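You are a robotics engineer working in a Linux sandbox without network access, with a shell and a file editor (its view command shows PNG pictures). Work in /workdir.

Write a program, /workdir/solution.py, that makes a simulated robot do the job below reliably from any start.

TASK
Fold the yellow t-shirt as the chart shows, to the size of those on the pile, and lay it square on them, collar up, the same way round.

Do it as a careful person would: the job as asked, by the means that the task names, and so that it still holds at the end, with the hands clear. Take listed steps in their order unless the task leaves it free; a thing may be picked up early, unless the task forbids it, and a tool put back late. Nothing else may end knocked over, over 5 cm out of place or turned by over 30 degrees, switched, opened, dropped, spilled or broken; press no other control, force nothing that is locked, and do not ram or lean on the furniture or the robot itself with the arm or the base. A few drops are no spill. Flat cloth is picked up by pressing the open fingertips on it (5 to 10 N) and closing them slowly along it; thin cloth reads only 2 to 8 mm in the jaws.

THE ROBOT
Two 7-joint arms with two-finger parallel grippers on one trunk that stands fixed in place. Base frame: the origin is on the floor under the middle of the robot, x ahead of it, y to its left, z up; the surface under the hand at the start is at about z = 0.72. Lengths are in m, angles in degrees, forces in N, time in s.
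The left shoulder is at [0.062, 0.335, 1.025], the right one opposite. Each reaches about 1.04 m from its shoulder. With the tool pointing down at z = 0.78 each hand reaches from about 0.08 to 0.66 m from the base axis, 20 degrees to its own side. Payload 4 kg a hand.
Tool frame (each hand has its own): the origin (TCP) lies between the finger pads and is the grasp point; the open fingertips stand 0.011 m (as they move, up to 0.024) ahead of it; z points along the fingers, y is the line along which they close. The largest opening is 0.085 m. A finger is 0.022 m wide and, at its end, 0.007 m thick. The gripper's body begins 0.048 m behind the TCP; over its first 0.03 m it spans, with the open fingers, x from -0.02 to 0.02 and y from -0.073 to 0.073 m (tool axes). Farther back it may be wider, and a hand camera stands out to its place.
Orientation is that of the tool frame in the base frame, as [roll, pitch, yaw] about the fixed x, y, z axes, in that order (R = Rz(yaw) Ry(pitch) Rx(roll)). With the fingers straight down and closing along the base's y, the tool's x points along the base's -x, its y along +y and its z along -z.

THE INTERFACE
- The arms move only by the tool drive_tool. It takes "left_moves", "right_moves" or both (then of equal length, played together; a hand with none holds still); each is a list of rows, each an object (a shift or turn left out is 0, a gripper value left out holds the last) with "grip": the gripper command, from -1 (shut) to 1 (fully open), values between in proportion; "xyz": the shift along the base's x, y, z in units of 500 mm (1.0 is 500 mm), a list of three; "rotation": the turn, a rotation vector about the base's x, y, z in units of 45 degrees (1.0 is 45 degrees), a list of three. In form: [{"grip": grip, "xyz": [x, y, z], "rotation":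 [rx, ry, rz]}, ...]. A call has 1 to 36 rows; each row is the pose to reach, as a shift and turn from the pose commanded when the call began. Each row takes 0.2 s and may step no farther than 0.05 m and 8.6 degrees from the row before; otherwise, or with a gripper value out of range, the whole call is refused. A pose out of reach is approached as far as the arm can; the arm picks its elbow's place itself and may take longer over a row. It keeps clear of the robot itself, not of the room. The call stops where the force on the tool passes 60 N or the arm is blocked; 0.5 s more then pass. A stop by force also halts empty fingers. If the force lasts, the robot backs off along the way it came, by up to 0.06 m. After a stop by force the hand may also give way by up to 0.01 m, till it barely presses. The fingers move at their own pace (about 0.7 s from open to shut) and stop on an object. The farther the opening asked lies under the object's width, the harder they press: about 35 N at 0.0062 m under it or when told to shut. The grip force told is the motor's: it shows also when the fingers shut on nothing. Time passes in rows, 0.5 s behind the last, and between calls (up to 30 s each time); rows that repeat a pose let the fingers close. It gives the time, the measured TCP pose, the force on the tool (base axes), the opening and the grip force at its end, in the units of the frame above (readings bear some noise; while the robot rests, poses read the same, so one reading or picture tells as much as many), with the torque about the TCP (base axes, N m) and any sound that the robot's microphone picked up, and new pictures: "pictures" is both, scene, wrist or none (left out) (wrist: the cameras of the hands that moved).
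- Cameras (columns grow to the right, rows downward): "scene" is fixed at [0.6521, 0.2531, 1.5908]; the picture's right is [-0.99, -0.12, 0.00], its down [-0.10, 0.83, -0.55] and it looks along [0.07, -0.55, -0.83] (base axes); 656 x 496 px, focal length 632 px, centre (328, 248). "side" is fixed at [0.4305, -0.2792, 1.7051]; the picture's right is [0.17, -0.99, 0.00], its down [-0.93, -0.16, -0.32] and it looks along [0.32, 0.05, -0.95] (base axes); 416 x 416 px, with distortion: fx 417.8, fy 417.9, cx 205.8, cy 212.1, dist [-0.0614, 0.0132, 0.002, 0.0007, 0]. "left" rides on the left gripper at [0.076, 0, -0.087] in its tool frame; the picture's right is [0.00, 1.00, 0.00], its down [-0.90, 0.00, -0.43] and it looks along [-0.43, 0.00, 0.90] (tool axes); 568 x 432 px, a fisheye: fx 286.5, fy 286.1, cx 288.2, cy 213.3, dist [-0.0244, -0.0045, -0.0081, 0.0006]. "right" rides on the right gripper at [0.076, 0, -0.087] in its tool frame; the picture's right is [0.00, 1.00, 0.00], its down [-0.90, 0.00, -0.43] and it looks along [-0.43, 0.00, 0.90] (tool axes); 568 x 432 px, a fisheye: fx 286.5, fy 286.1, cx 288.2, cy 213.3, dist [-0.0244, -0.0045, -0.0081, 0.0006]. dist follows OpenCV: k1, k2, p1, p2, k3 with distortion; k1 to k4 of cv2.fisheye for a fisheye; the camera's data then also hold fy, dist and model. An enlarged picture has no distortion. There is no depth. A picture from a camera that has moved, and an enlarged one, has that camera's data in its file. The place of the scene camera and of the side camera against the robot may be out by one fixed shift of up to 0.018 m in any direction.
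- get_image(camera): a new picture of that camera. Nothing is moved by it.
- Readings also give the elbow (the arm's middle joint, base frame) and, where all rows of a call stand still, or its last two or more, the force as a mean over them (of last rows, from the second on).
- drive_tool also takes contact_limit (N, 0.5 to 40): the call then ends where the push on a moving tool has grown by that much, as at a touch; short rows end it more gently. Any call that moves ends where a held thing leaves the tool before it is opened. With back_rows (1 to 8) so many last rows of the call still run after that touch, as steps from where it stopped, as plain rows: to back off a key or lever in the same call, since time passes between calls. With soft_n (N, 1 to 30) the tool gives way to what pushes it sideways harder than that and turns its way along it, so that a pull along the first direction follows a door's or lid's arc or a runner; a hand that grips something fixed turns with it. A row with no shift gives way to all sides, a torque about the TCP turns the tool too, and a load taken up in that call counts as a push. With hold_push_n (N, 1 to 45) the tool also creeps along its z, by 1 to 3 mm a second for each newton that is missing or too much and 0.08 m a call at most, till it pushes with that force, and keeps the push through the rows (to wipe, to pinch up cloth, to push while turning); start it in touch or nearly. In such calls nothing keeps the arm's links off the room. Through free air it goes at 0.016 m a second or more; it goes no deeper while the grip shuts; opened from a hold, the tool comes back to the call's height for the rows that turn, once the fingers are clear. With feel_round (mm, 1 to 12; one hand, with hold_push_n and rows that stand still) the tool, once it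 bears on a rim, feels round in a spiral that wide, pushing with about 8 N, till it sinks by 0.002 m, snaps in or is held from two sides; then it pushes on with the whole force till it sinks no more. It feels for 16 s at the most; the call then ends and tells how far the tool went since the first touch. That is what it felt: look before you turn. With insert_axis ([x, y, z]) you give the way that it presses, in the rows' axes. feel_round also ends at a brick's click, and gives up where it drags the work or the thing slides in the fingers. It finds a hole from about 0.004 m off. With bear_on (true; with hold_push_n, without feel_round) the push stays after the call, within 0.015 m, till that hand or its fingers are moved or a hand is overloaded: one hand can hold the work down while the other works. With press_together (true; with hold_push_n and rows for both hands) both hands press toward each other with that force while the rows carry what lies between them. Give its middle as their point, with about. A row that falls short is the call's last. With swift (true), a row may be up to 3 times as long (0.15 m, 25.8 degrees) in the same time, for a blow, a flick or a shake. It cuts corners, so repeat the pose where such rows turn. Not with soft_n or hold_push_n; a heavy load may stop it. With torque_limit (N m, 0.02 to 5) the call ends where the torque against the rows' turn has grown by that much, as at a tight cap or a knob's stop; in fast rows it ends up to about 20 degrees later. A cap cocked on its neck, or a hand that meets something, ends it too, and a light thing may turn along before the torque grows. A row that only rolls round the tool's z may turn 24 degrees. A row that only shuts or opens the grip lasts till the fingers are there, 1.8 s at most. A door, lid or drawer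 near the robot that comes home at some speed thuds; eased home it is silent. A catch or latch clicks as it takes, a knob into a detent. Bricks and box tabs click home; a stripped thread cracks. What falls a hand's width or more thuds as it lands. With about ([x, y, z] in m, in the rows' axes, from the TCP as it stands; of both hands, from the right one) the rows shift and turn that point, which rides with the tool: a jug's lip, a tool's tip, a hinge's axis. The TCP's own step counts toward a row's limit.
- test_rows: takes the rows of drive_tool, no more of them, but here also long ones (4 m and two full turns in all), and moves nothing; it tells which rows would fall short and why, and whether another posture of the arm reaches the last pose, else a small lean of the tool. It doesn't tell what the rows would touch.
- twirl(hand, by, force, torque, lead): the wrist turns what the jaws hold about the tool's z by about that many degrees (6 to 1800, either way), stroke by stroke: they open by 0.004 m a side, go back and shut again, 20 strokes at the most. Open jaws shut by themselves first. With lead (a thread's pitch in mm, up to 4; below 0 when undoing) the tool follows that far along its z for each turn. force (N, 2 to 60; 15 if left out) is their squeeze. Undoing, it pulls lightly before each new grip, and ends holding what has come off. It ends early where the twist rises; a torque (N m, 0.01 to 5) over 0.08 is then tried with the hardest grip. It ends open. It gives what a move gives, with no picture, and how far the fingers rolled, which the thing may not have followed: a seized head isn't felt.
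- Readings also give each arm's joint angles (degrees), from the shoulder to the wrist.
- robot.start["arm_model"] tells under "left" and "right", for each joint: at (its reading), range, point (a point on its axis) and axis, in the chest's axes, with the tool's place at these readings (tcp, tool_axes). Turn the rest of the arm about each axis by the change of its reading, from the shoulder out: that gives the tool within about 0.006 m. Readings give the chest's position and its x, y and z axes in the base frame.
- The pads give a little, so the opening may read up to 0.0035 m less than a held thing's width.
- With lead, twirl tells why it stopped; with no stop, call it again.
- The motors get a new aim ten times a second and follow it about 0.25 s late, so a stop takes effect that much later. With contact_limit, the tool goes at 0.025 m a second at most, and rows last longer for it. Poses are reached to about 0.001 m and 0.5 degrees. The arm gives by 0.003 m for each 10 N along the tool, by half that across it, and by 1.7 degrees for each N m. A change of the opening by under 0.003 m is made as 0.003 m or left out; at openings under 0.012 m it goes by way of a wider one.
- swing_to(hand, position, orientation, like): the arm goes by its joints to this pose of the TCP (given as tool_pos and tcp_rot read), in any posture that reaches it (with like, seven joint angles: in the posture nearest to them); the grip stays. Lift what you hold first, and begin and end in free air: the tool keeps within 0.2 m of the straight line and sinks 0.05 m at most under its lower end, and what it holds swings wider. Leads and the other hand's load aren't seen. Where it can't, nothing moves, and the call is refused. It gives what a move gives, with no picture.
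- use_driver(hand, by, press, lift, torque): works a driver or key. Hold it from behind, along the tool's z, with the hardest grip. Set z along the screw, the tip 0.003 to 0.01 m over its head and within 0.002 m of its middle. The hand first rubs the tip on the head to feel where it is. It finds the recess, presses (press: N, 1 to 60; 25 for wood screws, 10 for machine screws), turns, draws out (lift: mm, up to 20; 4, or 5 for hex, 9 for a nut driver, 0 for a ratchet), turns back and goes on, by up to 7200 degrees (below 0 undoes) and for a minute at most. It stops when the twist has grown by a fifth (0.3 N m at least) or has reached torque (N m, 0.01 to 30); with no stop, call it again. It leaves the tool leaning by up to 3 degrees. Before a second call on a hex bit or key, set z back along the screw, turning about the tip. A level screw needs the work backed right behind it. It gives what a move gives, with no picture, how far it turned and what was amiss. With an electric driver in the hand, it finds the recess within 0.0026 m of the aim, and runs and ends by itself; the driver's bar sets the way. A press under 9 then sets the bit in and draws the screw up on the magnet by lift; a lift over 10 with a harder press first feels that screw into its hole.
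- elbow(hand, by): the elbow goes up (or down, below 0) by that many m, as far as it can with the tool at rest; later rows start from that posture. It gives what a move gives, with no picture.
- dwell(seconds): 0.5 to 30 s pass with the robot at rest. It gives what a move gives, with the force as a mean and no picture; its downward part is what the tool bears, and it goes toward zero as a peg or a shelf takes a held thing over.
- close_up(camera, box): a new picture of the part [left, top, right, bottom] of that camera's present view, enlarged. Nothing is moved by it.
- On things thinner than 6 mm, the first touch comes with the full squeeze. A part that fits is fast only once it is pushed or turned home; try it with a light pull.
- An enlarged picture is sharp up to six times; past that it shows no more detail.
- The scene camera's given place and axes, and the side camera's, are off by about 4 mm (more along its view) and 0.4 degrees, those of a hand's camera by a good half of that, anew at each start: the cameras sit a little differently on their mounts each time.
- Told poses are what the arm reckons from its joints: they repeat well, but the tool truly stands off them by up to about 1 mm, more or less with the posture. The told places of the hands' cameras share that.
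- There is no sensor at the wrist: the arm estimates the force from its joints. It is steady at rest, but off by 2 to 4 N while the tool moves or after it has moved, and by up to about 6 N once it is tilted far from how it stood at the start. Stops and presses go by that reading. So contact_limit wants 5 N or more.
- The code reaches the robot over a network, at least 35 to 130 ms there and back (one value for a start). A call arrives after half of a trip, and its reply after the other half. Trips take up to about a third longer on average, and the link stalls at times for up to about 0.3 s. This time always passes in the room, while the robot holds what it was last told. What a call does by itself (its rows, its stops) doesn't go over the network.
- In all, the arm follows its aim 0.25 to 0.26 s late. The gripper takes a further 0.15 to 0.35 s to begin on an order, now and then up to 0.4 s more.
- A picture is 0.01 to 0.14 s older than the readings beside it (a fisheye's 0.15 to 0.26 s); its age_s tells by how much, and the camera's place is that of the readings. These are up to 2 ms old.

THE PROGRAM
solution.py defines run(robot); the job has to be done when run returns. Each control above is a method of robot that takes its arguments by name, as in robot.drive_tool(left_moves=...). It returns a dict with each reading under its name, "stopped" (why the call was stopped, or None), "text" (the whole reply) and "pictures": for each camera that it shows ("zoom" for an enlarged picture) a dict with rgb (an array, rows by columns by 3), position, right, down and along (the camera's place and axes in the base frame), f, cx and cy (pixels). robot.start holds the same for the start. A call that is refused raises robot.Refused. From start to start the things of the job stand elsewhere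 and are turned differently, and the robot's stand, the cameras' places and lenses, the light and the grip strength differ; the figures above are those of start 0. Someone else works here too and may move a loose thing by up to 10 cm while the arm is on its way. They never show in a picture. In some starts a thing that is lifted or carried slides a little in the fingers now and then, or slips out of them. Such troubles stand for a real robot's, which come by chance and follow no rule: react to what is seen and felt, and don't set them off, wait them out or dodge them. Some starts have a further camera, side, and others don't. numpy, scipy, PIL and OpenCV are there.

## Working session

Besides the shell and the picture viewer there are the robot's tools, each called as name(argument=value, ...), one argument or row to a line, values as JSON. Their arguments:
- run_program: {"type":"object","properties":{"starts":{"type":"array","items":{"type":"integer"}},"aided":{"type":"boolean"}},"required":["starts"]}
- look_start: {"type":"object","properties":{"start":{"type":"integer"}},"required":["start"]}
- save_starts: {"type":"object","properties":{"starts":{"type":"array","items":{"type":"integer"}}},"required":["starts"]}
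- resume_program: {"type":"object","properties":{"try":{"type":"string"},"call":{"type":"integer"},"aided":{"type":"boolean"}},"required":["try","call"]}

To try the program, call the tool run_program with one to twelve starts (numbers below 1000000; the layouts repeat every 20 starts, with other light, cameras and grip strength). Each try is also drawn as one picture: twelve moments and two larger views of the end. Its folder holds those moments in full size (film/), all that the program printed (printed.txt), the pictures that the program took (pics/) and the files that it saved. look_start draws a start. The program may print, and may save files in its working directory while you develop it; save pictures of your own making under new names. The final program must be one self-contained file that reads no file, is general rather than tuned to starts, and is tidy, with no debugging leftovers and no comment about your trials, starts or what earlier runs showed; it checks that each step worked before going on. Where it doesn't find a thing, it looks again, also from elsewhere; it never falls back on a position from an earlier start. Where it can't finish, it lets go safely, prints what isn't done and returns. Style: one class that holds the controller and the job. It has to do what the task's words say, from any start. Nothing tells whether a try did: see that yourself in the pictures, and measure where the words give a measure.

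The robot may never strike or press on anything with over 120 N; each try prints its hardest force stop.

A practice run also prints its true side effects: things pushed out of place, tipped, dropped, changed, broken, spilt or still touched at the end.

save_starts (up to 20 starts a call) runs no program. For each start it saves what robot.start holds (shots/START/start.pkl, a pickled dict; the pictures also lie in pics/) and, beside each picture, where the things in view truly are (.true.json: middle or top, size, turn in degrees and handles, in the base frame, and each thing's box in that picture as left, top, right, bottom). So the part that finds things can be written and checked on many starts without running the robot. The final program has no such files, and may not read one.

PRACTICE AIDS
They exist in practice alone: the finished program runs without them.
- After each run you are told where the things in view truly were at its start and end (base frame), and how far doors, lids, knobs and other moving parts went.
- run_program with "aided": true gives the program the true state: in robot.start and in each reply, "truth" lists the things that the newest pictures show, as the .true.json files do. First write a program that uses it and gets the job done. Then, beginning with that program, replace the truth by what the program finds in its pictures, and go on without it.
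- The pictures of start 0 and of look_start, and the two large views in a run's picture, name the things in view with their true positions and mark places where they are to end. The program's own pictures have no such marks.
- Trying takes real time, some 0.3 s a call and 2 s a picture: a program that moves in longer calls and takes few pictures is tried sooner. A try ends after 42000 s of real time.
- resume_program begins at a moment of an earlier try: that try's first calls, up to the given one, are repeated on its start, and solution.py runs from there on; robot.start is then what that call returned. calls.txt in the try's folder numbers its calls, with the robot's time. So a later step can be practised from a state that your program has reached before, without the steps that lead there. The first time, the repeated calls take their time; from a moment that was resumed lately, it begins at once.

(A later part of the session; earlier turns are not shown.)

```bash
cd /workdir; cat src/10_vision.py
```

```text
# ---- pictures ----

def project(picture, points):
    """Where points fall in a hand's picture (column, row), and whether they show there clear of the fingers."""
    offset = points - picture["position"]
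    x, y, z = (offset @ picture[axis] for axis in ("right", "down", "along"))
    if picture.get("model") == "fisheye":
        radius = np.hypot(x, y) + 1e-9
        theta = np.arctan2(radius, z)
        scale = theta * np.polyval([*picture["dist"][::-1], 1], theta ** 2) / radius
        shown = theta < 0.95
    else:
        scale = 1 / np.maximum(z, 0.01)
        shown = z > 0.01
    column = picture["f"] * x * scale + picture["cx"]
    row = picture.get("fy", picture["f"]) * y * scale + picture["cy"]
    rows, columns = picture["rgb"].shape[:2]
    shown &= (column > 1) & (column < columns - 2) & (row > 1) & (row < rows - 2)
    if picture.get("fingers_shut"):
        shown &= y < 0.125 * z + 0.7 * np.maximum(np.abs(x) - 0.2 * z, 0)
    else:
        shown &= (y < 0.125 * z) | ((np.abs(x) < 0.30 * z) & (y < 0.38 * z))
    return column, row, shown


def top_view(picture, centre, half, res, height=0.002):
    """Sort what a picture shows on the plane at this height into table, yellow cloth and the blue of a print."""
    origin = np.asarray(centre, float) - half
    steps = np.arange(round(2 * half / res) + 1) * res
    x, y = np.meshgrid(origin[0] + steps, origin[1] + steps, indexing="ij")
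    column, row, seen = project(picture, np.dstack([x, y, np.full_like(x, TABLE_Z + height)]))
    rgb = cv2.GaussianBlur(picture["rgb"].astype(np.float32), (0, 0), 0.9)
    rgb = cv2.remap(rgb, column.astype(np.float32), row.astype(np.float32), cv2.INTER_LINEAR)
    if not seen.any():
        return View(origin, res, seen, seen, seen, seen)
    blueness = np.log((rgb[..., 2] + 4) / (rgb[..., 0] + 4))
    light = rgb[..., 0] / np.percentile(rgb[..., 0][seen], 70)
    bluest = np.sort(blueness[seen & (light > 0.45)])
    level = bluest[max(len(bluest) // 2, len(bluest) - round(0.08 / res ** 2))]
    return View(origin, res, seen, seen & (np.abs(blueness - level) < 0.10) & (light > 0.3),
                seen & (blueness < level - 0.58), seen & (blueness > level + 0.22))


def disc(radius):
    size = 2 * max(1, round(radius)) + 1
    return cv2.getStructuringElement(cv2.MORPH_ELLIPSE, (size, size))


def morph(mask, operation, radius):
    return cv2.morphologyEx(mask.astype(np.uint8), operation, disc(radius)) > 0


def cells_of(view, mask):
    return view.origin + view.res * np.argwhere(mask)


def sample(view, image, points):
    index = np.moveaxis((np.asarray(points) - view.origin) / view.res, -1, 0)
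    return ndimage.map_coordinates(image.astype(np.float32), index.reshape(2, -1), order=1).reshape(index.shape[1:])


def hull_mask(view, points):
    corners = cv2.convexHull(np.round(16 * (points - view.origin) / view.res).astype(np.int32)[:, ::-1].copy())
    return cv2.fillConvexPoly(np.zeros(view.seen.shape, np.uint8), corners, 1, shift=4) > 0


def largest(mask):
    labels, count = ndimage.label(mask)
    return labels == 1 + np.argmax(np.bincount(labels.ravel())[1:]) if count else mask


def rectangle(frame, length, width):
    return place(frame, np.array([1, 1, -1, -1]) * length / 2, np.array([1, -1, -1, 1]) * width / 2)


def best_frame(cost, guess):
    simplex = guess + np.vstack([np.zeros(3), np.diag([0.01, 0.01, 5])])
    return optimize.minimize(cost, guess, method="Nelder-Mead", options={"initial_simplex": simplex, "xatol": 1e-3, "fatol": 1e-4}).x


def outline(half, spacing=0.008):
    """Points along the outline that has this left half, and the outward direction at each."""
    corners = np.vstack([half, half[-2::-1] * (1, -1)])
    points, normals = [], []
    for a, b in zip(corners, corners[1:]):
        count = math.ceil(np.linalg.norm(b - a) / spacing)
        points += [a + (b - a) * (k + 0.5) / count for k in range(count)]
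        normals += [left_of(unit(b - a))] * count
    return np.array(points), np.array(normals)


def find_pile(picture, centre, half, res):
    """The frame (middle, heading of the collar) of the printed thing that has a folded shirt's outline, and its fit."""
    view = top_view(picture, centre, half, res, PILE_HEIGHT - 0.011)
    solid = ndimage.binary_fill_holes(view.cloth | view.ink)
    blurred = cv2.GaussianBlur(solid.astype(np.float32), (0, 0), 0.005 / res)
    points, normals = outline(FOLDED)
    camera = picture["position"]

    def fit(frame):
        edge, outward = place(frame, *points.T), place((0, 0, frame[2]), *normals.T)
        foot = (camera[:2] - edge) * 0.02 / (camera[2] - TABLE_Z)
        edge += foot * ((foot * outward).sum(1) > 0)[:, None]
        return np.mean(sample(view, blurred, edge - 0.007 * outward) - sample(view, blurred, edge + 0.007 * outward))

    best = (None, 0.0)
    prints, count = ndimage.label(morph(view.ink & morph(solid, cv2.MORPH_ERODE, 0.02 / res), cv2.MORPH_DILATE, 0.012 / res))
    for label in range(1, count + 1):
        spot = cells_of(view, prints == label).mean(0)
        guess = max((np.append(place((*spot, heading), s, t), heading) for heading in range(-180, 180, 10)
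                     for s in (0.045, 0.06) for t in (-0.02, -0.005)), key=fit)
        frame = best_frame(lambda frame: -fit(frame), guess)
        if fit(frame) > best[1]:
            best = (frame, fit(frame))
    return best


def pile_mask(view, picture, pile):
    """The cells of a view of the table that the pile covers or hides."""
    corners = rectangle(pile, PILE_SIZE[0] + 0.02, PILE_SIZE[1] + 0.02)
    camera = picture["position"]
    spread = (camera[2] - TABLE_Z) / (camera[2] - TABLE_Z - PILE_HEIGHT)
    return hull_mask(view, np.vstack([corners, camera[:2] + (corners - camera[:2]) * spread]))


def front_edge(view, top, beside):
    """The table's edge toward the robot, as a frame on it that heads into the table."""
    points = cells_of(view, top & morph(beside, cv2.MORPH_DILATE, 1.5))
    points = points[np.linalg.norm(points, axis=1) < 0.9]
    best = np.zeros(len(points), bool)
    for heading in np.arange(-80, 80, 0.5):
        depth = points @ along(heading)
        counts, bins = np.histogram(depth, np.arange(0.0, 0.8, 0.008))
        near = np.abs(depth - bins[np.argmax(counts)] - 0.004) < 0.008
        if near.sum() > best.sum():
            best = near
    if best.sum() * view.res < 0.3:
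        return None
    middle = points[best].mean(0)
    normal = np.linalg.svd(points[best] - middle, full_matrices=False)[2][1]
    return np.append(middle, angle_of(normal * np.sign(normal @ middle)))


def plan_lane(view, blocked, edge, pile, shirt):
    """Where to spread the shirt: the frame of its hem at which both hands have the most reach and room to spare."""
    room = (ndimage.distance_transform_edt(~blocked) - ndimage.distance_transform_edt(blocked)) * view.res
    hems = np.stack(np.meshgrid(np.arange(0.3, 0.8, 0.005), np.arange(-0.7, 0.7, 0.005)), -1).reshape(-1, 2)
    hems = hems[np.abs(local(edge, hems)[:, 0] - 0.07) < 0.12]
    beside = (*pile[:2], edge[2])
    hems = hems[local(beside, hems)[:, 1] * np.sign(local(beside, shirt)[1]) > 0.2]
    s, t = (grid.ravel() for grid in np.meshgrid(np.linspace(0, SHIRT_LENGTH, 12), np.linspace(-1, 1, 7)))
    body, sleeves = (t * np.interp(s, [0.0, 0.18, 0.34, SHIRT_LENGTH], half) for half in ([0.175, 0.175, 0.165, 0.06], [0.175, 0.2, 0.24, 0.1]))
    best = (-np.inf,)
    for heading in range(-44, 41, 4):
        def at(s, t):
            return hems + place((0, 0, heading), s, t)

        def clearance(t):
            return sample(view, room, hems[:, None] + place((0, 0, heading), s, t)).min(1)

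        lay = [1.045 - distance(hand, at(SHIRT_LENGTH - 0.03, SIDE[hand] * 0.135)) for hand in HANDS]
        pick = [0.98 - distance(hand, at(0.31, SIDE[hand] * 0.135)) for hand in HANDS]
        fold = [1.0 - np.min([np.maximum(distance(hand, at(0.02, side * 0.14)), distance(OTHER[hand], at(0.335, side * 0.215)))
                               for hand in HANDS], 0) for side in (1, -1)]
        inside = [local(edge, at(0, side * SHIRT_HALF))[:, 0] - 0.005 for side in (1, -1)]
        spare = clearance(sleeves) + 0.01
        clear = [2 * clearance(body), np.maximum(spare, 0.5 * spare)]
        margins = np.array([np.min(margin, 0) for margin in (lay, pick, fold, inside, clear)])
        askew = np.radians(np.abs(np.degrees(np.arctan2(*at(0.2, 0).T[::-1])) - heading))
        score = np.minimum(margins.min(0), 0.025) + 4 * np.minimum(margins.min(0), 0.005) - 0.03 * askew ** 2
        score += 0.2 * np.minimum(margins, [[0.06], [0.1], [0.1], [0.04], [0.06]]).sum(0)
        i = np.argmax(score)
        if score[i] > best[0]:
            best = (score[i], np.append(hems[i], heading), margins[:, i])
    return best[1:]


def sight_of(view, cloth):
    """The largest piece of this cloth."""
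    mask = ndimage.binary_fill_holes(largest(morph(cloth, cv2.MORPH_OPEN, 2)))
    ink = cells_of(view, largest(view.ink & morph(mask, cv2.MORPH_ERODE, 2)))
    return Sight(view, mask, cells_of(view, mask), mask.sum() * view.res ** 2, ink.mean(0) if len(ink) * view.res ** 2 > 2e-4 else None)


def widest_pair(points):
    """The two points of an outline that lie farthest apart."""
    hull = cv2.convexHull(points.astype(np.float32))[:, 0].astype(float)
    i, j = np.unravel_index(np.argmax(np.linalg.norm(hull[:, None] - hull, axis=2)), (len(hull),) * 2)
    return hull[i], hull[j]


def corner_at(points, tip):
    """A corner of the cloth: its tip, and the heading in which it sticks out."""
    return tip, angle_of(tip - points[np.linalg.norm(points - tip, axis=1) < 0.04].mean(0))


def corner_toward(points, heading):
    return corner_at(points, points[np.argmax(points @ along(heading))])


def outermost(points, s, side):
    """How far to this side points (s, t) reach at this station."""
    near = np.abs(points[:, 0] - s) < 0.006
    return (side * points[near, 1]).max() if near.any() else 0.0


def end_of(points, t, end):
    """How far ahead (end 1) or back (end -1) points (s, t) reach on this line."""
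    return end * outermost(points[:, ::-1], t, end)


def match_shirt(sight):
    """The frame of the flat shirt whose outline best follows the cloth's, if only in part, and the length over which it does."""
    res, half, middle = 0.005, 66, 0.22
    shrink = sight.view.res / res
    small = cv2.GaussianBlur(cv2.resize(sight.mask.astype(np.float32), None, fx=shrink, fy=shrink, interpolation=cv2.INTER_AREA), (0, 0), 0.8)
    places = sight.view.origin + (np.moveaxis(np.indices(small.shape), 0, -1) + 0.5) * res - sight.view.res / 2
    points, normals = outline(SHIRT - (middle, 0), res)
    best = (None, -np.inf)
    for heading in range(-180, 180, 4):
        def cells(points):
            return np.round(place((0, 0, heading), *points.T) / res + half).astype(np.int32)

        kernel = cv2.fillPoly(np.zeros((2 * half + 1,) * 2, np.float32), [cells(points)[:, ::-1].copy()], 5 * res ** 2)
        for inside in (1, -1):
            np.add.at(kernel, tuple(cells(points - inside * 0.008 * normals).T), inside * res)
        score = cv2.filter2D(small, -1, kernel, borderType=cv2.BORDER_CONSTANT) - 5 * sight.area
        if sight.ink is not None:
            print_at = places + place((0, 0, heading), PRINT_AT[0] - middle, PRINT_AT[1])
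            score -= 5 * np.maximum(np.linalg.norm(print_at - sight.ink, axis=2) - 0.03, 0)
        cell = np.unravel_index(score.argmax(), score.shape)
        if score[cell] > best[1]:
            best = (np.append(place((*places[cell], heading), -middle), heading), score[cell])
    return best


def fit_shirt(sight, heading, sides=(1, -1)):
    """The frame (middle of the hem, heading of the collar) of a shirt whose named sides lie spread, and its outline's error."""
    outside = (ndimage.distance_transform_edt(~sight.mask) - ndimage.distance_transform_edt(sight.mask)) * sight.view.res
    across = np.linspace(-0.12 if -1 in sides else -0.06, 0.12 if 1 in sides else 0.06, 17)
    s = np.concatenate([*(np.linspace(0.05, 0.22, 9) for _ in sides), np.interp(np.abs(across), BODY[:2:-1, 1], BODY[:2:-1, 0])])
    t = np.concatenate([*(np.full(9, side * SHIRT_HALF) for side in sides), across])

    def offsets(frame):
        return sample(sight.view, outside, place(frame, s, t))

    def cost(frame):
        return np.log1p((offsets(frame) / 0.006) ** 2).mean()

    guesses = []
    for turned in heading + np.arange(-40, 41, 5):
        frame = (*sight.points.mean(0), turned)
        guesses.append(np.append(place(frame, local(frame, sight.points)[:, 0].max() - SHIRT_LENGTH, -0.04 * sum(sides)), turned))
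    frame = best_frame(cost, min(guesses, key=cost))
    return frame, math.sqrt(np.mean(offsets(frame) ** 2))


def fit_box(points, heading):
    """The rectangle that best fits a folded thing lying about this way."""
    def extent(turned):
        return np.percentile(local((0, 0, turned), points), [2, 98], axis=0)

    heading = min(heading + np.arange(-40, 40.5, 0.5), key=lambda turned: np.prod(np.diff(extent(turned), axis=0)))
    low, high = extent(heading)
    frame = np.append(place((0, 0, heading), *(low + high) / 2), heading)
    return Box(frame, *(high - low) / 0.96, local(frame, points))


def overhang(box):
    """How far a box's points stand out over it: behind it, to its right, ahead of it and to its left."""
    return np.concatenate([-box.points.min(0), box.points.max(0)]) - np.tile([box.length, box.width], 2) / 2
```

```bash
cd /workdir; cat src/20_motion.py src/30_survey.py
```

```text
class ShirtFolder:
    def __init__(self, robot):
        self.robot = robot
        self.reply = robot.start
        self.aim = {hand: self.measured(hand, WIDE) for hand in HANDS}
        self.ahead = {hand: bearing(hand, self.aim[hand].tip) for hand in HANDS}
        self.edge = self.pile = self.lane = self.shirt_at = None

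    # ---- moving the arms ----

    def measured(self, hand, width):
        rot = Rotation.from_euler("xyz", self.reply[hand + "_tcp_rot"], degrees=True)
        fingers = rot.apply(UP)
        slant = along(angle_of(fingers)) * math.degrees(math.acos(np.clip(-fingers[2], -1, 1)))
        pose = Pose(np.array(self.reply[hand + "_tool_pos"]) + fingers * finger_lead(width), 0.0, slant, width)
        facing = -(rotation_of(pose).inv() * rot).as_rotvec(degrees=True)[2]
        return pose._replace(facing=bearing(hand, pose.tip) + wrap(facing - bearing(hand, pose.tip)))

    def drive(self, rows, **options):
        """Send rows of poses; True if they all ran and the hands got to the last."""
        moves = {}
        for hand, poses in rows.items():
            start = self.aim[hand]
            moves[hand + "_moves"] = [
                {"grip": float(np.clip(2 * pose.width / WIDE - 1, -1, 1)),
                 "xyz": ((tcp_of(pose) - tcp_of(start)) / 0.5).tolist(),
                 "rotation": ((rotation_of(pose) * rotation_of(start).inv()).as_rotvec() / (math.pi / 4)).tolist()}
                for pose in poses]
        self.reply = self.robot.drive_tool(**moves, **options)
        arrived = not self.reply["stopped"]
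        for hand, poses in rows.items():
            got = self.measured(hand, poses[-1].width)
            arrived &= np.linalg.norm(got.tip - poses[-1].tip) < 0.025
            arrived &= (rotation_of(got) * rotation_of(poses[-1]).inv()).magnitude() < 0.15
        for hand, poses in rows.items():
            self.aim[hand] = poses[-1] if arrived and not options else self.measured(hand, poses[-1].width)
        return bool(arrived)

    @staticmethod
    def rows_needed(a, b):
        turn = 4 * max((rotation_of(blend(a, b, f + 0.25)) * rotation_of(blend(a, b, f)).inv()).magnitude() for f in (0, 0.375, 0.75))
        sway = 0.024 * turn + 1.6 * abs(finger_lead(b.width) - finger_lead(a.width))
        way = np.linalg.norm(b.tip - a.tip)
        return max(1, math.ceil(max(way / b.step, (way + sway) / 0.049, turn / 0.143) - 1e-6))

    def move(self, paths, **options):
        """Take the hands through their poses in step with each other."""
        rows = {hand: [] for hand in paths}
        last = {hand: self.aim[hand] for hand in paths}
        for i in range(max(len(path) for path in paths.values())):
            goal = {hand: path[min(i, len(path) - 1)] for hand, path in paths.items()}
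            count = max(self.rows_needed(last[hand], goal[hand]) for hand in paths)
            for hand in paths:
                rows[hand] += [blend(last[hand], goal[hand], (k + 1) / count) for k in range(count)]
            last = goal
        total = len(next(iter(rows.values())))
        return all(self.drive({hand: poses[i:i + 36] for hand, poses in rows.items()}, **options)
                   for i in range(0, total, 36))

    def go(self, paths, **options):
        if not self.move(paths, **options):
            raise Setback(self.reply["stopped"] or "an arm fell short")

    def go_pairs(self, *pairs):
        self.go({hand: [pair[hand] for pair in pairs] for hand in HANDS})

    def swing(self, hand, pose):
        """Go to a pose in free air with the elbow up, where it is clear of the walls and of the other arm."""
        like = [-SIDE[hand] * bearing(hand, pose.tip), 15, 0, 85, 0, 55, 0]
        try:
            self.reply = self.robot.swing_to(hand=hand, position=tcp_of(pose._replace(width=self.aim[hand].width)).tolist(),
                                             orientation=rotation_of(pose).as_euler("xyz", degrees=True).tolist(), like=like)
        except self.robot.Refused:
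            return False
        self.aim[hand] = self.measured(hand, self.aim[hand].width)
        return not self.reply["stopped"]

    def straighten(self, hand):
        """Bring the elbow back up where it has wandered to the side."""
        if abs(self.reply[hand + "_joint angles"][2]) > 35:
            self.swing(hand, self.aim[hand])

    @staticmethod
    def camera_pose(position, heading, pitch):
        """The pose that puts a hand's camera here, looking pitch degrees up from straight down."""
        pose = Pose(np.array(position), heading, along(heading) * (pitch + CAMERA_TILT), WIDE)
        return shifted(pose, -rotation_of(pose).apply(CAMERA_ON_TOOL - UP * finger_lead(WIDE)))

    def picture(self, hand):
        return {**self.robot.get_image(camera=hand)["pictures"][hand], "fingers_shut": self.aim[hand].width < 0.01}

    def parked(self, hand, busy):
        """A pose of waiting, well to its own side of the place where the other hand is busy."""
        aside = max(local(self.edge, busy)[1] + SIDE[hand] * 0.45, local(self.edge, self.pile[:2])[1] - 0.38)
        aside -= local(self.edge, SHOULDER[hand][:2])[1]
        heading = self.edge[2] + math.degrees(math.asin(np.clip(aside / 0.54, -0.95, 0.95)))
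        heading = SIDE[hand] * np.clip(SIDE[hand] * heading, -25, 60)
        return Pose(above(SHOULDER[hand][:2] + 0.54 * along(heading), 0.32), heading, 10 * along(heading), WIDE)

    def clear_of_table(self, hand):
        pose = self.aim[hand]
        return pose._replace(tip=above(pose.tip, max(0.10, pose.tip[2] - TABLE_Z)), step=0.045)

    def from_pile(self, points):
        return np.linalg.norm(np.maximum(np.abs(local(self.pile, points)) - np.array(PILE_SIZE) / 2, 0), axis=-1)

    def clear_of_pile(self, pose, by=0.006):
        points = gripper_points(pose)
        return not ((self.from_pile(points[:, :2]) < 0.012) & (points[:, 2] < TABLE_Z + PILE_HEIGHT + by)).any()

    def over_pile(self, pose):
        """The pose, raised as far as it takes to clear the pile."""
        while not self.clear_of_pile(pose):
            pose = shifted(pose, UP * 0.005)
        return pose

    @staticmethod
    def nearest_hand(*spots):
        return min(HANDS, key=lambda hand: max(distance(hand, spot) for spot in spots))

    # ---- finding the table, the pile and the shirt ----

    def survey(self):
        """Look over the table till its edge, the pile and the shirt are found, and choose the lane for the work."""
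        pictures = []
        for turned in (0, 20, -12):
            def lookout(hand, reach, pitch):
                heading = self.ahead[hand] + turned
                return self.camera_pose(above(SHOULDER[hand][:2] + reach * along(heading), 0.50), heading, pitch)

            for hand in HANDS[::-1 if turned < 0 else 1]:
                self.swing(hand, lookout(hand, 0.50, 0))
            pictures += [self.picture(hand) for hand in HANDS]
            self.move({hand: [lookout(hand, 0.58, 20)] for hand in HANDS})
            pictures += [self.picture(hand) for hand in HANDS]
            if self.map_table(pictures):
                return
        raise Setback("the table, the pile and the shirt are not all in sight")

    def map_table(self, pictures):
        centre, half, res = (0.6, 0.0), 0.95, 0.004
        pile, fit = max((find_pile(picture, centre, half, res) for picture in pictures), key=lambda found: found[1])
        views = [top_view(picture, centre, half, res) for picture in pictures]
        view = views[0]
        table = largest(morph(np.any([v.table for v in views], 0), cv2.MORPH_OPEN, 5))
        cloth = np.any([v.cloth | v.ink for v in views], 0)
        edge = front_edge(view, table, morph(np.any([v.seen & ~v.table for v in views], 0) & ~table & ~cloth, cv2.MORPH_OPEN, 4))
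        if fit < 0.5 or edge is None:
            return False
        inward = local(edge, cells_of(view, np.ones_like(table)))[:, 0].reshape(table.shape)
        labels, _ = ndimage.label(cloth & (inward > -0.05))
        on_table = np.isin(labels, labels[morph(table, cv2.MORPH_DILATE, 3) & (labels > 0)])
        shirt = sight_of(view, on_table & ~np.any([pile_mask(view, picture, pile) for picture in pictures], 0))
        if shirt.area < 0.008:
            return False
        blocked = morph((inward > 0.03) & ~table & ~on_table, cv2.MORPH_OPEN, 5)
        blocked |= hull_mask(view, rectangle(pile, PILE_SIZE[0] + 0.01, PILE_SIZE[1] + 0.01))
        self.pile, self.edge, self.shirt_at = pile, edge, shirt.points.mean(0)
        self.lane, self.margins = plan_lane(view, blocked, edge, pile, self.shirt_at)
        return True

    def look_from(self, hand, xy, height, heading, pitch):
        other = OTHER[hand]
        self.go({hand: [self.clear_of_table(hand), self.camera_pose(above(xy, height), heading, pitch)],
                 other: [self.clear_of_table(other), self.parked(other, xy)]})
        for arm in HANDS:
            self.straighten(arm)
        return self.picture(hand)

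    def shirt_in(self, picture, middle, thick):
        view = top_view(picture, middle, 0.45, 0.002, thick)
        return sight_of(view, (view.cloth | view.ink) & ~pile_mask(view, picture, self.pile))

    def see_shirt(self, middle=None, thick=0.004, height=0.54):
        """The shirt from above, looked for round this place, else in the lane, and then all over the table."""
        middle = place(self.lane, 0.21) if middle is None else middle
        for _ in range(2):
            xy = middle - 0.26 * height * along(self.lane[2])
            sight = self.shirt_in(self.look_from(self.nearest_hand(middle), xy, height, self.lane[2], -3), middle, thick)
            if sight.area > 0.012:
                return sight
            self.survey()
            middle = self.shirt_at
        raise Setback("the shirt is not in sight")

    def see_pile(self):
        hand = self.nearest_hand(self.pile)
        heading = bearing(hand, self.pile)
        return self.look_from(hand, self.pile[:2] - 0.06 * along(heading), 0.46, heading, 0)

    def find_pile_again(self):
        pile, fit = find_pile(self.see_pile(), self.pile[:2], 0.3, 0.002)
        if fit < 0.5:
            self.survey()
        else:
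            self.pile = pile
```

```bash
cd /workdir; cat src/40_spread.py
```

```text
    # ---- taking hold of cloth and letting go ----

    def holds(self, hand):
        return self.aim[hand].width == 0 and self.reply[hand + "_grip_width"] > 0.0012

    def check_holds(self, hands=HANDS):
        if not all(self.holds(hand) for hand in hands):
            raise Setback("the cloth has slipped out of the fingers")

    def straddle(self, hand, spot, outward, facing, tilt, thick=0.0, draw=0.004, width=0.04, turns=48, floor=0.0, other=None):
        """The poses, open and shut, of a pinch with one finger on the cloth at this spot and the other outward of it."""
        tilts = np.arange(-36, 67, 2)
        options = []
        for turned in range(-turns, turns + 1, 8):
            out = along(facing + turned + math.copysign(90, wrap(outward - facing)))
            slants = np.outer(tilts, along(facing + turned)) - out * math.degrees(math.asin(thick / width))
            costs = strain(hand, above(spot + out * width / 2, floor + 0.008), slants, other) + np.abs(tilts - tilt) / 3 + abs(turned) / 2
            options += [(cost, facing + turned, slant, out) for cost, slant in zip(costs, slants) if np.isfinite(cost)]
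        for _, facing, slant, out in sorted(options, key=lambda option: option[0]):
            pose = resting(Pose(None, facing, slant, width), spot + out * width / 2, floor - PRESS)
            if floor >= PILE_HEIGHT or self.clear_of_pile(pose):
                return pose, resting(pose, spot + out * draw, floor - PRESS, width=0.0)
        raise OutOfReach(f"the {hand} hand has no room to pinch the cloth")

    def straddles(self, wishes, **options):
        """Pinches for the hands' wishes (spot, outward, facing, tilt); the nearer hand makes way for the farther one."""
        grips = {}
        for hand in far_first({hand: wish[0] for hand, wish in wishes.items()}):
            grips[hand] = self.straddle(hand, *wishes[hand], other=grips.get(OTHER[hand], [None])[0], **options)
        return grips

    def approach(self, poses):
        """Bring these hands to just above these poses, and the other one out of the way."""
        paths = {hand: [self.clear_of_table(hand), shifted(pose, UP * 0.10), shifted(pose, UP * 0.055), shifted(pose, UP * 0.03)]
                 for hand, pose in poses.items()}
        for hand in set(HANDS) - set(poses):
            paths[hand] = [self.clear_of_table(hand), self.parked(hand, poses[OTHER[hand]].tip[:2])]
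        self.go(paths)

    def pinch(self, grips, strokes=5):
        """Set the open fingertips on the cloth and close them along it."""
        self.approach({hand: grip[0] for hand, grip in grips.items()})
        rows = {}
        for hand, (opened, shut) in grips.items():
            self.aim[hand] = self.measured(hand, opened.width)
            sway = np.append(along(opened.facing), 0) * 0.0015
            rows[hand] = [shifted(opened, UP * 0.01), shifted(opened, UP * 0.003), opened]
            rows[hand] += [shifted(blend(opened, shut, min(1, k / strokes)), sway * (k % 2)) for k in range(1, strokes + 3)]
        self.go(rows)
        if not all(self.holds(hand) for hand in grips):
            self.let_go()
            raise Miss("the fingers have missed the cloth")

    @staticmethod
    def letting_go(hand, pose, onward, rows, other=None):
        """The poses for a way of letting go, with the hand moving on in this direction."""
        way = rows[-2][0]
        most = max(66, np.linalg.norm(pose.slant) + 3)
        slant = reach(hand, pose.tip[:2] + onward * way, height_of(pose), pose.facing, pose.slant, most, other=other).slant
        return [resting(pose, pose.tip[:2] + onward * on, height_of(pose) + rise, width=width, step=0.045,
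                        slant=pose.slant + (slant - pose.slant) * min(1, on / way)) for on, rise, width in rows]

    def let_go(self):
        """Lower whatever the hands hold up into the lane, and open them."""
        for hand in HANDS:
            self.aim[hand] = self.measured(hand, self.aim[hand].width)
        shut = [hand for hand in HANDS if self.aim[hand].width == 0]
        if any(self.holds(hand) and height_of(self.aim[hand]) > 0.08 for hand in shut):
            for pair in (self.pair(0.3, 0.3, 0.11, 35), self.pair(0.06, 0.05, 0.11, 25)):
                self.move({hand: [pair[hand]] for hand in shut})
        self.move({hand: [shifted(self.aim[hand], UP * rise, width=0.04) for rise in (0.004, 0.008, 0.012, 0.016, 0.05)]
                   for hand in HANDS})

    def slide(self, frame, goal, thick):
        """Press the open fingertips on the cloth in the middle of this frame, and slide and turn it on the table to the goal."""
        hand = self.nearest_hand(frame, goal)
        turn = 1.04 * wrap(goal[2] - frame[2])
        facing = bearing(hand, frame) - turn / 4
        leans = [np.linalg.norm(reach(hand, spot[:2], 0.02, facing, np.zeros(2)).slant) for spot in (frame, goal)]
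        start = Pose(above(frame, thick), facing, along(facing) * leans[0], WIDE)
        self.approach({hand: start})
        self.move({hand: [resting(start, frame, 0.004)]}, contact_limit=5)
        pressed = Pose(np.append(goal[:2], self.aim[hand].tip[2]), facing, along(bearing(hand, goal)) * leans[1], WIDE, 0.012)
        self.move({hand: [pressed._replace(facing=facing + turn * share) for share in (0.2, 1)]}, hold_push_n=8)
        self.move({hand: [shifted(self.aim[hand], UP * 0.05, step=0.025)]})

    # ---- spreading the shirt ----

    def pair(self, s, height, half, tilt, toe_in=20, step=0.045):
        """Poses of both hands side by side in the lane."""
        heading = self.lane[2]
        return {hand: reach(hand, place(self.lane, s, side * half), height, heading - side * toe_in, tilt * along(heading - side * 20), 100, step)
                for hand, side in SIDE.items()}

    def corner_grips(self, corners, style, deeper):
        """Pinches for the corners (tip, heading) that the hands are to take."""
        across = corners["left"][0] - corners["right"][0]
        heading = self.lane[2] + np.clip(wrap(angle_of(across) - 90 - self.lane[2]), -20, 20)
        wishes = {}
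        for hand, (tip, sticking_out) in corners.items():
            facing = heading - SIDE[hand] * style.toe_in
            flank = math.copysign(90, wrap(sticking_out - facing))
            askew = wrap(sticking_out - facing - flank)
            facing += askew - np.clip(askew, -55, 55)
            spot = tip - (style.inset + deeper) * along(sticking_out) - style.draw * along(facing + flank)
            wishes[hand] = spot, facing + flank, facing, 25 if np.linalg.norm(across) < 0.2 else 10
        return self.straddles(wishes, draw=style.draw)

    def farthest(self, half, limit):
        """How far along the lane, up to this limit, both hands can hold the shirt up."""
        def reachable(s):
            self.pair(s, HANG_HEIGHT - 0.08, half, 45)
            self.pair(s, HANG_HEIGHT, half, 45)
            return s

        return first_possible(reachable, np.arange(limit, 0.1, -0.01))

    def hold_up(self, style):
        """Lift the shirt clear of the table and draw it taut between the hands; gives half their distance."""
        left, right = (self.aim[hand].tip[:2] for hand in HANDS)
        picked = local(self.lane, (left + right) / 2)[0]
        half = np.clip(np.linalg.norm(left - right) / 2 - 0.008, 0.07, style.widest - 0.005)
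        s, tilt = (self.farthest(0.15, SHIRT_LENGTH) - style.swing, 60) if style.swing else (0.25, 45)
        self.go_pairs({hand: shifted(self.aim[hand], UP * 0.06, step=0.03) for hand in HANDS},
                      self.pair((picked + s) / 2, 0.25, half, 30, (style.toe_in + 20) / 2), self.pair(s, HANG_HEIGHT, half, tilt, style.toe_in),
                      self.pair(s, HANG_HEIGHT + 0.002, half, tilt, style.toe_in))
        self.check_holds()
        slack = self.move({hand: [pose] for hand, pose in self.pair(s, HANG_HEIGHT, style.widest, tilt, style.toe_in).items()}, contact_limit=5)
        self.check_holds()
        return np.linalg.norm(self.aim["left"].tip - self.aim["right"].tip) / 2 - (0 if slack else 0.008)

    def lay_down(self, half, style):
        """Draw the hanging shirt along the lane onto the table, and let go of it."""
        onward, drop = (1, 0.05) if style.away else (-1, 0.015)

        def pair(s, height, tilt, step=0.045):
            return self.pair(s, height, half, tilt, style.toe_in, step)

        def descent(far):
            start, end = (style.near, far)[::onward]
            if style.swing:
                out = pair(start, HANG_HEIGHT, 60, 0.0495)
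                way = [{hand: shifted(pose, -style.swing * np.append(along(self.lane[2]), 0), step=0.01) for hand, pose in out.items()},
                       out, pair(start, HANG_HEIGHT - 0.08, 60)]
            else:
                way = [pair(start + onward * on, HANG_HEIGHT - down, 25 if style.away else 45) for on, down in ((0, 0), (0.015, 0.05))]
            way += [pair((start + end) / 2, 0.21 if style.swing else 0.23, 35), pair(end - 0.04 * onward, drop + 0.03, 30), pair(end, drop, 30, 0.02)]
            return {hand: [pair[hand] for pair in way] + self.letting_go(hand, way[-1][hand], -along(self.lane[2] - SIDE[hand] * style.splay), STROKE)
                    for hand in HANDS}

        limit = 0.40 if style.away else self.farthest(0.15, SHIRT_LENGTH) if style.swing else SHIRT_LENGTH + 0.05
        paths = first_possible(descent, np.arange(limit, 0.2, -0.01))
        self.go({hand: [self.over_pile(pose) for pose in path] for hand, path in paths.items()})

    def side_by_side(self, a, b):
        """The ways to share two corners between the hands."""
        apart = local(self.lane, a[0])[1] - local(self.lane, b[0])[1]
        ways = [dict(zip(HANDS, order)) for order in ((a, b), (b, a))[::1 if apart > 0 else -1]]
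        return ways if abs(apart) < 0.1 else ways[:1]

    def known_holds(self, shirt, points, last):
        """Where the shirt's outline can be made out: the holds that lead to its hanging by the hem, front toward the robot."""
        frame, fit = match_shirt(shirt)
        hem = {side: corner_toward(points, frame[2] + side * 135) for side in (1, -1)}
        top = {side: corner_toward(points, frame[2] + side * 60) for side in (1, -1)}
        has_hem = {side: np.linalg.norm(hem[side][0] - place(frame, 0, side * SHIRT_HALF)) < 0.04 for side in hem}
        has_top = {side: (local(frame, top[side][0]) * (1, side) > (0.2, 0.1)).all() for side in top}
        if fit < (0.45 if all(has_hem.values()) else 0.52):
            return
        print_may_hide = local(frame, shirt.points)[:, 0].max() < 0.4
        face_up = shirt.ink is not None or (print_may_hide and abs(wrap(frame[2] - self.lane[2])) > 90)
        turn = abs(wrap(frame[2] + 180 * face_up - self.lane[2]))
        by_hem, by_top = ({hand: ends[-side if face_up else side] for hand, side in SIDE.items()} for ends in (hem, top))
        if turn < 110:
            holds = [(BY_HEM, by_hem)] * (all(has_hem.values()) and not face_up) + [(BY_TOP, by_top)] * all(has_top.values())
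            yield from holds[::-1 if last is BY_HEM else 1]
        for side in (1, -1):
            if has_hem[side] and has_top[side]:
                yield from ((BY_CORNERS, corners) for corners in self.side_by_side(hem[side], top[side]))

    def holds_for(self, shirt, last, lay):
        """The ways (style, corner for each hand) to take the shirt next, the most promising first."""
        on_table = local(self.edge, shirt.points)[:, 0] > -0.03
        points = shirt.points[on_table & (np.minimum(*(distance(hand, shirt.points) for hand in HANDS)) < 0.97)]
        if len(points) < 500:
            return
        heading = self.lane[2]
        if last is BY_HEAP:
            ahead = points @ along(heading)
            yield BY_TOP, {"left": corner_toward(points[ahead < ahead.min() + 0.2], heading + 85), "right": corner_toward(points, heading - 130)}
        if last is BY_TOP:
            near = {hand: corner_toward(points, heading + side * 145) for hand, side in SIDE.items()}
            if abs(np.linalg.norm(near["left"][0] - near["right"][0]) - 2 * SHIRT_HALF) < 0.05:
                yield BY_HEM, near
        yield from self.known_holds(shirt, points, last)
        if last is not None:
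            far = {hand: corner_toward(points, heading + side * 60) for hand, side in SIDE.items()}
            if lay % 4 and np.linalg.norm(far["left"][0] - far["right"][0]) > 0.2:
                yield BY_CORNERS, far
            lowest = corner_toward(points, heading)
            opposite = corner_at(points, points[np.argmax(np.linalg.norm(points - lowest[0], axis=1))])
            yield from ((BY_CORNERS, corners) for corners in self.side_by_side(lowest, opposite))
        ends = [corner_at(points, tip) for tip in widest_pair(points)]
        yield from ((BY_HEAP, corners) for corners in self.side_by_side(*ends))

    def choose_hold(self, shirt, last, lay, misses):
        """The best hold that the hands can take; after misses a deeper one, and then the next best."""
        possible = []
        for style, corners in self.holds_for(shirt, last, lay):
            try:
                possible.append((style, first_possible(lambda deeper: self.corner_grips(corners, style, deeper),
                                                       0.01 * (misses % 2) + np.array([0, 0.012, 0.024]))))
            except OutOfReach:
                continue
            if len(possible) > misses // 2:
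                break
        return possible[misses // 2 % len(possible)] if possible else (None, None)

    def lies_ready(self, shirt, leeway):
        """The shirt's frame if it lies flat and face down in the lane, else None."""
        frame, error = fit_shirt(shirt, self.lane[2])
        outline = local(frame, shirt.points)
        whole = all(outermost(outline, 0.07, side) > 0.135 and (side * outline[:, 1]).max() > 0.18 for side in (1, -1))
        in_lane = abs(wrap(frame[2] - self.lane[2])) < 18 and np.linalg.norm(frame[:2] - self.lane[:2]) < 0.08
        return frame if shirt.ink is None and error < 0.008 + leeway and whole and in_lane and self.hem_of(outline) < 0.048 else None

    @staticmethod
    def hem_of(outline):
        return np.median([end_of(outline, t, -1) for t in np.linspace(-0.11, 0.11, 7)])

    def smooth_hem(self, frame, hem):
        """Stroke a hem that has turned up flat again with the open fingertips."""
        touches = self.straddles({hand: (place(frame, hem + 0.045, side * 0.04), frame[2] + side * 90, frame[2], 20)
                                  for hand, side in SIDE.items()}, width=WIDE, floor=0.004)
        self.approach({hand: touch[0] for hand, touch in touches.items()})
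        back = np.append(-along(frame[2]), 0)
        self.go({hand: [shifted(touch[0], back * way + UP * rise, step=0.02) for way, rise in ((0, 0), (0.085, 0), (0.095, 0.018))]
                 for hand, touch in touches.items()})

    def spread(self, shirt):
        """Hang the shirt by two corners and lay it out, by better ones each time, till it lies flat and face down."""
        last, misses = None, 0
        for lay in range(MOST_LAYS):
            frame = self.lies_ready(shirt, 0.0003 * lay) if last is not None else None
            if frame is not None:
                hem = self.hem_of(local(frame, shirt.points))
                if hem > 0.024:
                    self.smooth_hem(frame, hem)
                    shirt = self.see_shirt()
                return fit_shirt(shirt, frame[2])[0], shirt
            style, grips = self.choose_hold(shirt, last, lay, misses)
            try:
                if grips:
                    self.pinch(grips, 4 if style.draw > 0.01 else 5)
                    self.lay_down(self.hold_up(style), style)
                else:
                    self.slide((*shirt.points.mean(0), 0), (*place(self.lane, 0.14, 0.015), 0), 0.05)
                last, misses = style, 0
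            except Miss:
                misses += 1
            except Setback:
                self.let_go()
                last, misses = None, 0
            shirt = self.see_shirt(shirt.points.mean(0) if misses and last is None else None)
        raise Setback("the shirt would not lie flat")
```

```bash
cd /workdir; cat src/50_fold.py src/60_job.py
```

```text
    # ---- folding ----

    def arch(self, starts, goals, lies, lean=0):
        """The hands' ways in an arch to these goals and heights, and their ways for letting go there."""
        ways = {hand: goals[hand] - starts[hand].tip[:2] for hand in goals}
        count = 2 * max(4, *(math.ceil(np.linalg.norm(way) / 0.052) for way in ways.values()))
        last = reach_together({hand: (goals[hand], lies[hand], start.facing, start.slant - lean * unit(ways[hand])) for hand, start in starts.items()})
        pairs = [reach_together({hand: (start.tip[:2] + ways[hand] * (1 - math.cos(math.pi * f)) / 2,
                                        max(height_of(start), 0) * (1 - f) + lies[hand] * f + 0.4 * np.linalg.norm(ways[hand]) * math.sin(math.pi * f),
                                        start.facing, start.slant + (last[hand].slant - start.slant) * f)
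                                 for hand, start in starts.items()}, 80) for f in np.linspace(0, 1, count + 1)[1:]]
        releases = {}
        for hand in far_first(goals):
            releases[hand] = self.letting_go(hand, pairs[-1][hand], unit(ways[hand]), DROP, releases.get(OTHER[hand], [None])[-1])
        return {hand: [self.over_pile(pair[hand]) for pair in pairs] for hand in goals}, releases

    def carry_over(self, paths, releases):
        self.go(paths)
        self.check_holds(paths)
        self.go(releases)

    @staticmethod
    def loose_ends(outline, side):
        """The hem's corner and the sleeve's end, as (s, |t|), where they lie outside this side's crease."""
        outside = outline[side * outline[:, 1] > CREASE + 0.024]
        ends = []
        if (outside[:, 0] < 0.12).any():
            s = outside[:, 0].min() + 0.018
            ends.append((s, outermost(outline, s + 0.01, side)))
        sleeve = outside[outside[:, 0] > 0.23]
        if len(sleeve):
            cuff = sleeve[side * sleeve[:, 1] > (side * sleeve[:, 1]).max() - 0.02, 0]
            s = max(cuff.max() - 0.016, cuff.mean())
            ends.append((s, outermost(outline, s, side)))
        return ends

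    def plan_side(self, frame, side, lie, ends, bite):
        """The pinches and ways, with the least slant of the hands, that lay these loose ends over onto the back."""
        plans = []
        for hands in (HANDS, HANDS[::-1]):
            wishes, goals, lies = {}, {}, {}
            for hand, (s, t) in zip(hands, ends):
                at_hem = s < 0.2
                wishes[hand] = place(frame, s, side * (t - bite)), frame[2] + side * 90, frame[2], 20 if at_hem else 10
                goals[hand] = place(frame, s - 0.005 * at_hem, side * (2 * CREASE - t + min(bite, t - CREASE - 0.01)))
                lies[hand] = 0.008 if at_hem else lie
            try:
                grips = self.straddles(wishes, turns=32)
                ways = self.arch({hand: grip[1] for hand, grip in grips.items()}, goals, lies, RELEASE_LEAN)
            except OutOfReach:
                continue
            plans.append((sum(np.linalg.norm(way[i].slant) ** 2 for way in ways[0].values() for i in (0, -1)), grips, ways))
        if not plans:
            raise OutOfReach("the hands do not reach a side of the shirt")
        return min(plans, key=lambda plan: plan[0])[1:]

    @staticmethod
    def shares(ends):
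        return ends, ends[:1], ends[-1:]

    def fold_side(self, frame, shirt, side, lie):
        """Take one side by its sleeve and its hem, and lay it over onto the back."""
        misses = 0
        for _ in range(6):
            ends = self.loose_ends(local(frame, shirt.points), side)
            if not ends:
                return shirt
            choices = [(taken, bite + 0.006 * misses) for taken in self.shares(ends) for bite in (0.022, 0.03)]
            grips, ways = first_possible(lambda choice: self.plan_side(frame, side, lie, *choice), choices)
            try:
                self.pinch(grips)
                self.carry_over(*ways)
            except Miss:
                misses += 1
            except Setback:
                self.let_go()
            shirt = self.see_shirt(thick=0.007)
        raise Setback("a side would not stay folded")

    def fold_sides(self, frame, shirt):
        """Fold both sides in; gives the strip's box."""
        shirt = self.fold_side(frame, shirt, -1, 0.012)
        shirt = self.fold_side(fit_shirt(shirt, frame[2], (1,))[0], shirt, 1, 0.016)
        strip = fit_box(shirt.points, frame[2])
        self.check_strip(strip, shirt)
        return strip

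    @staticmethod
    def check_strip(strip, shirt):
        if abs(strip.width - 0.184) > 0.022 or strip.length < 0.34 or shirt.ink is not None:
            raise Setback("the sides are not folded to the pile's width")

    @staticmethod
    def near_corners(frame, outline, bite):
        """The spots at which the hands are to pinch the near end of the folded shirt."""
        ends = {hand: end_of(outline, side * 0.065, -1) + bite for hand, side in SIDE.items()}
        return {hand: place(frame, ends[hand], side * (outermost(outline, ends[hand] + 0.01, side) - 0.019)) for hand, side in SIDE.items()}

    def end_grips(self, frame, spots, far, thick, width):
        """Pinches across the near end of the folded shirt, with the hands leaning apart and the far one's camera on top."""
        return self.straddles({hand: (spots[hand], frame[2] + 180, frame[2] - SIDE[far] * 90, 26 if hand == far else -14) for hand in HANDS},
                              thick=thick, width=width, turns=24)

    def collar_end(self, frame, top):
        """Where the middle of the strip's collar end lies, seen from a hand that holds the hem up over it."""
        expected = place(frame, top)
        hand = far_first({hand: self.aim[hand].tip for hand in HANDS})[0]
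        outline = local(frame, self.shirt_in(self.picture(hand), expected, 0.008).points)
        ahead = outline[np.abs(outline[:, 1]) < 0.06, 0].max(initial=-1)
        chest = outline[np.abs(outline[:, 0] - ahead + 0.08) < 0.04, 1]
        if abs(ahead - top) > 0.04 or abs(np.ptp(chest) - 2 * CREASE) > 0.035:
            return expected
        return place(frame, ahead, np.mean(np.percentile(chest, [3, 97])))

    def fold_hem(self, strip, bite, pull=0.17):
        """Draw the strip a little toward the robot by its hem, and lay the hem up to the collar."""
        frame, outline = strip.frame, strip.points
        top = outline[np.abs(outline[:, 1]) < 0.06, 0].max() - pull
        spots = self.near_corners(frame, outline, bite)
        grips = self.end_grips(frame, spots, far_first(spots)[0], 0.004, bite + 0.022)
        held = local(frame, [grips[hand][1].tip[:2] for hand in HANDS])

        def drawn(share):
            poses = reach_together({hand: (place(frame, held[:, 0].mean() - share * pull, t), 0.02, grips[hand][1].facing, grips[hand][1].slant)
                                    for hand, t in zip(HANDS, held[:, 1])}, step=0.025)
            return {hand: self.over_pile(pose) for hand, pose in poses.items()}

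        def ways(collar):
            heading = angle_of(collar - (starts["left"].tip + starts["right"].tip)[:2] / 2)
            crease = np.append(collar - 0.226 * along(heading), heading + 90)
            return self.arch(starts, {hand: mirrored(crease, starts[hand].tip[:2]) for hand in HANDS}, dict.fromkeys(HANDS, 0.02))

        starts = drawn(1)
        rise = {hand: [drawn(0.3)[hand], drawn(0.6)[hand], starts[hand], *path[:len(path) // 2]] for hand, path in ways(place(frame, top))[0].items()}
        self.pinch(grips, 6)
        self.go(rise)
        seen = self.collar_end(frame, top)
        paths, releases = first_possible(ways, [seen, (seen + place(frame, top)) / 2, place(frame, top)])
        self.carry_over({hand: path[len(path) // 2:] for hand, path in paths.items()}, releases)

    @staticmethod
    def check_packet(packet):
        sticking_out = overhang(packet) - (0, 0, 0.018, 0)
        if abs(packet.length - 0.21) > 0.022 or abs(packet.width - 0.186) > 0.021 or sticking_out.max() > 0.015:
            raise Setback("the shirt is not folded square and to the pile's size")

    def fold(self, frame, shirt):
        """Fold the shirt that lies spread in this frame; gives the packet's box."""
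        strip = self.fold_sides(frame, shirt)
        for bite in (0.032, 0.037, 0.042):
            try:
                self.fold_hem(strip, bite)
            except Miss:
                strip = fit_box(self.see_shirt(thick=0.007).points, strip.frame[2])
                continue
            packet = fit_box(self.see_shirt(thick=0.012).points, strip.frame[2])
            self.check_packet(packet)
            return packet
        raise Setback("the hem could not be picked up")

    # ---- turning it over onto the pile ----

    def turning_place(self):
        """The frame for the packet, collar toward the robot, at which both hands best reach its near corners."""
        middles = place(self.lane, *(grid.ravel() for grid in np.meshgrid(np.arange(0.08, 0.25, 0.01), np.arange(-0.12, 0.13, 0.01))))
        cramped = np.maximum(0.18 - self.from_pile(middles), 0) + np.maximum(0.165 - local(self.edge, middles)[:, 0], 0)
        best = (np.inf,)
        for heading in range(-30, 31, 5):
            corners = [middles + place((0, 0, heading), -0.14, side * 0.09) for side in (1, -1)]
            wrists = [distance(hand, middles + place((0, 0, heading), -0.07, side * 0.24)) for hand, side in SIDE.items()]
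            grippers = [self.from_pile(middles + place((0, 0, heading), -0.09, side * 0.16)) for side in (1, -1)]
            tight = np.maximum(0.06 - np.min(grippers, 0), 0) + np.maximum(0.02 - np.min([local(self.edge, c)[:, 0] for c in corners], 0), 0)
            cost = np.max(wrists, 0) + 0.03 * (heading / 30) ** 2 + 10 * (cramped + tight)
            if cost.min() < best[0]:
                best = (cost.min(), np.append(middles[np.argmin(cost)], heading + 180))
        return best[1]

    def turn_round(self, packet):
        """Bring the packet's collar round toward the robot."""
        goal = self.turning_place()
        for _ in range(3):
            self.slide(packet.frame, goal, 0.028)
            packet = self.see_packet(goal)
            if abs(wrap(packet.frame[2] - goal[2])) < 16 and np.linalg.norm(packet.frame[:2] - goal[:2]) < 0.03:
                break
        return packet

    def see_packet(self, frame):
        packet = fit_box(self.see_shirt(frame[:2], 0.012, 0.45).points, frame[2])
        self.check_packet(packet)
        return packet

    def plan_transfer(self, packet, bite):
        """The pinches at the packet's open end, and the ways that hang it up, draw it face up onto the pile, and let go."""
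        ahead = np.append(packet.frame[:2], wrap(packet.frame[2] + 180))
        outline = -packet.points
        spots = self.near_corners(ahead, outline, bite)
        far = max(HANDS, key=lambda hand: max(distance(hand, spots[hand]), distance(hand, place(self.pile, 0.05, SIDE[hand] * 0.07))))
        grips = self.end_grips(ahead, spots, far, 0.008, bite + 0.026)
        held = {hand: local(ahead, grips[hand][1].tip[:2]) for hand in HANDS}
        fold = {hand: end_of(outline, side * 0.055, 1) for hand, side in SIDE.items()}
        hang = {hand: fold[hand] - held[hand][0] for hand in HANDS}
        middle = np.mean([side * outermost(outline, s, side) for side in (1, -1) for s in (-0.06, 0, 0.06)])
        start, end = -PILE_SIZE[0] / 2 - 0.012, -PILE_SIZE[0] / 2 + 0.006

        def pose(hand, frame, s, height, tilt, other, step):
            inward = np.clip(-SIDE[hand] * local((0, 0, ahead[2]), grips[hand][1].slant)[1], 14, 26)
            return reach(hand, place(frame, s, held[hand][1] - middle * (frame is not ahead)), height, grips[hand][1].facing + frame[2] - ahead[2],
                         place((0, 0, frame[2]), tilt, -SIDE[hand] * inward), 100, step, other)

        def both(frame, s, height, tilt=0, step=0.03):
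            poses = {}
            for hand in far_first({hand: place(frame, s(hand), held[hand][1]) for hand in HANDS}):
                poses[hand] = pose(hand, frame, s(hand), height(hand), tilt, poses.get(OTHER[hand]), step)
            return poses

        def top(hand):
            return PILE_HEIGHT + hang[hand] + 0.035

        lift = [both(ahead, lambda hand: held[hand][0] + on * hang[hand], lambda hand: up * top(hand), step=step)
                for on, up, step in ((0.08, 0.2, 0.02), (0.45, 0.62, 0.03), (0.75, 1, 0.03))]
        lift += [both(frame, lambda hand: s, top) for frame, s in (((ahead + self.pile) / 2, -0.04), (self.pile, start))]
        descent = [both(self.pile, lambda hand: start, lambda hand: PILE_HEIGHT + hang[hand] + 0.005)]
        for f in np.linspace(0, 1, 11)[1:]:
            poses = dict(descent[-1])
            for hand in far_first({hand: poses[hand].tip for hand in HANDS}):
                s = start + (end + hang[hand] - start) * (f + 0.17 * math.sin(math.pi * f))
                try:
                    next_pose = pose(hand, self.pile, s, PILE_HEIGHT + 0.012 + (hang[hand] - 0.007) * (1 - f), -10 * f, poses[OTHER[hand]], 0.03)
                except OutOfReach:
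                    continue
                if self.clear_of_pile(next_pose, 0.011) and gripper_points(next_pose)[:, 2].min() > TABLE_Z + 0.015:
                    poses[hand] = next_pose
            descent.append(poses)
        releases = {hand: first_possible(lambda share: self.letting_go(hand, descent[-1][hand], share * along(self.pile[2]), DROP), (1, 0.5, 0))
                    for hand in HANDS}
        return grips, lift, descent, releases

    def turn_over(self, packet):
        """Take the packet, which lies face down with its collar toward the robot, onto the pile."""
        for bite in (0.036, 0.041, 0.046):
            grips, lift, descent, releases = self.plan_transfer(packet, bite)
            try:
                self.pinch(grips, 6)
            except Miss:
                packet = self.see_packet(packet.frame)
                continue
            self.go_pairs(*lift)
            self.carry_over({hand: [pair[hand] for pair in descent] for hand in HANDS}, releases)
            return
        raise Setback("the folded shirt could not be picked up")

    def see_stack(self):
        """How far the shirt stands out over the pile (see overhang), and whether its print is on top."""
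        view = top_view(self.see_pile(), self.pile[:2], 0.3, 0.002, PILE_HEIGHT + 0.01)
        stack = sight_of(view, view.cloth | view.ink)
        return overhang(Box(self.pile, *PILE_SIZE, local(self.pile, stack.points))), stack.ink is not None

    def stack(self, packet):
        packet = self.turn_round(packet)
        self.find_pile_again()
        self.turn_over(packet)
        standing_out, face_up = self.see_stack()
        return face_up and standing_out.max() < 0.022

    # ---- the job ----

    def work(self):
        trouble = None
        for _ in range(MOST_FOLDINGS):
            try:
                self.survey()
                packet = self.fold(*self.spread(self.see_shirt(self.shirt_at, 0.01, 0.45)))
                if not self.stack(packet):
                    print("Not done: the folded shirt does not lie square on the pile.")
                return
            except Setback as setback:
                trouble = setback
                self.let_go()
        print(f"Not done: the shirt is not folded and on the pile, because {trouble}.")


def run(robot):
    ShirtFolder(robot).work()
```

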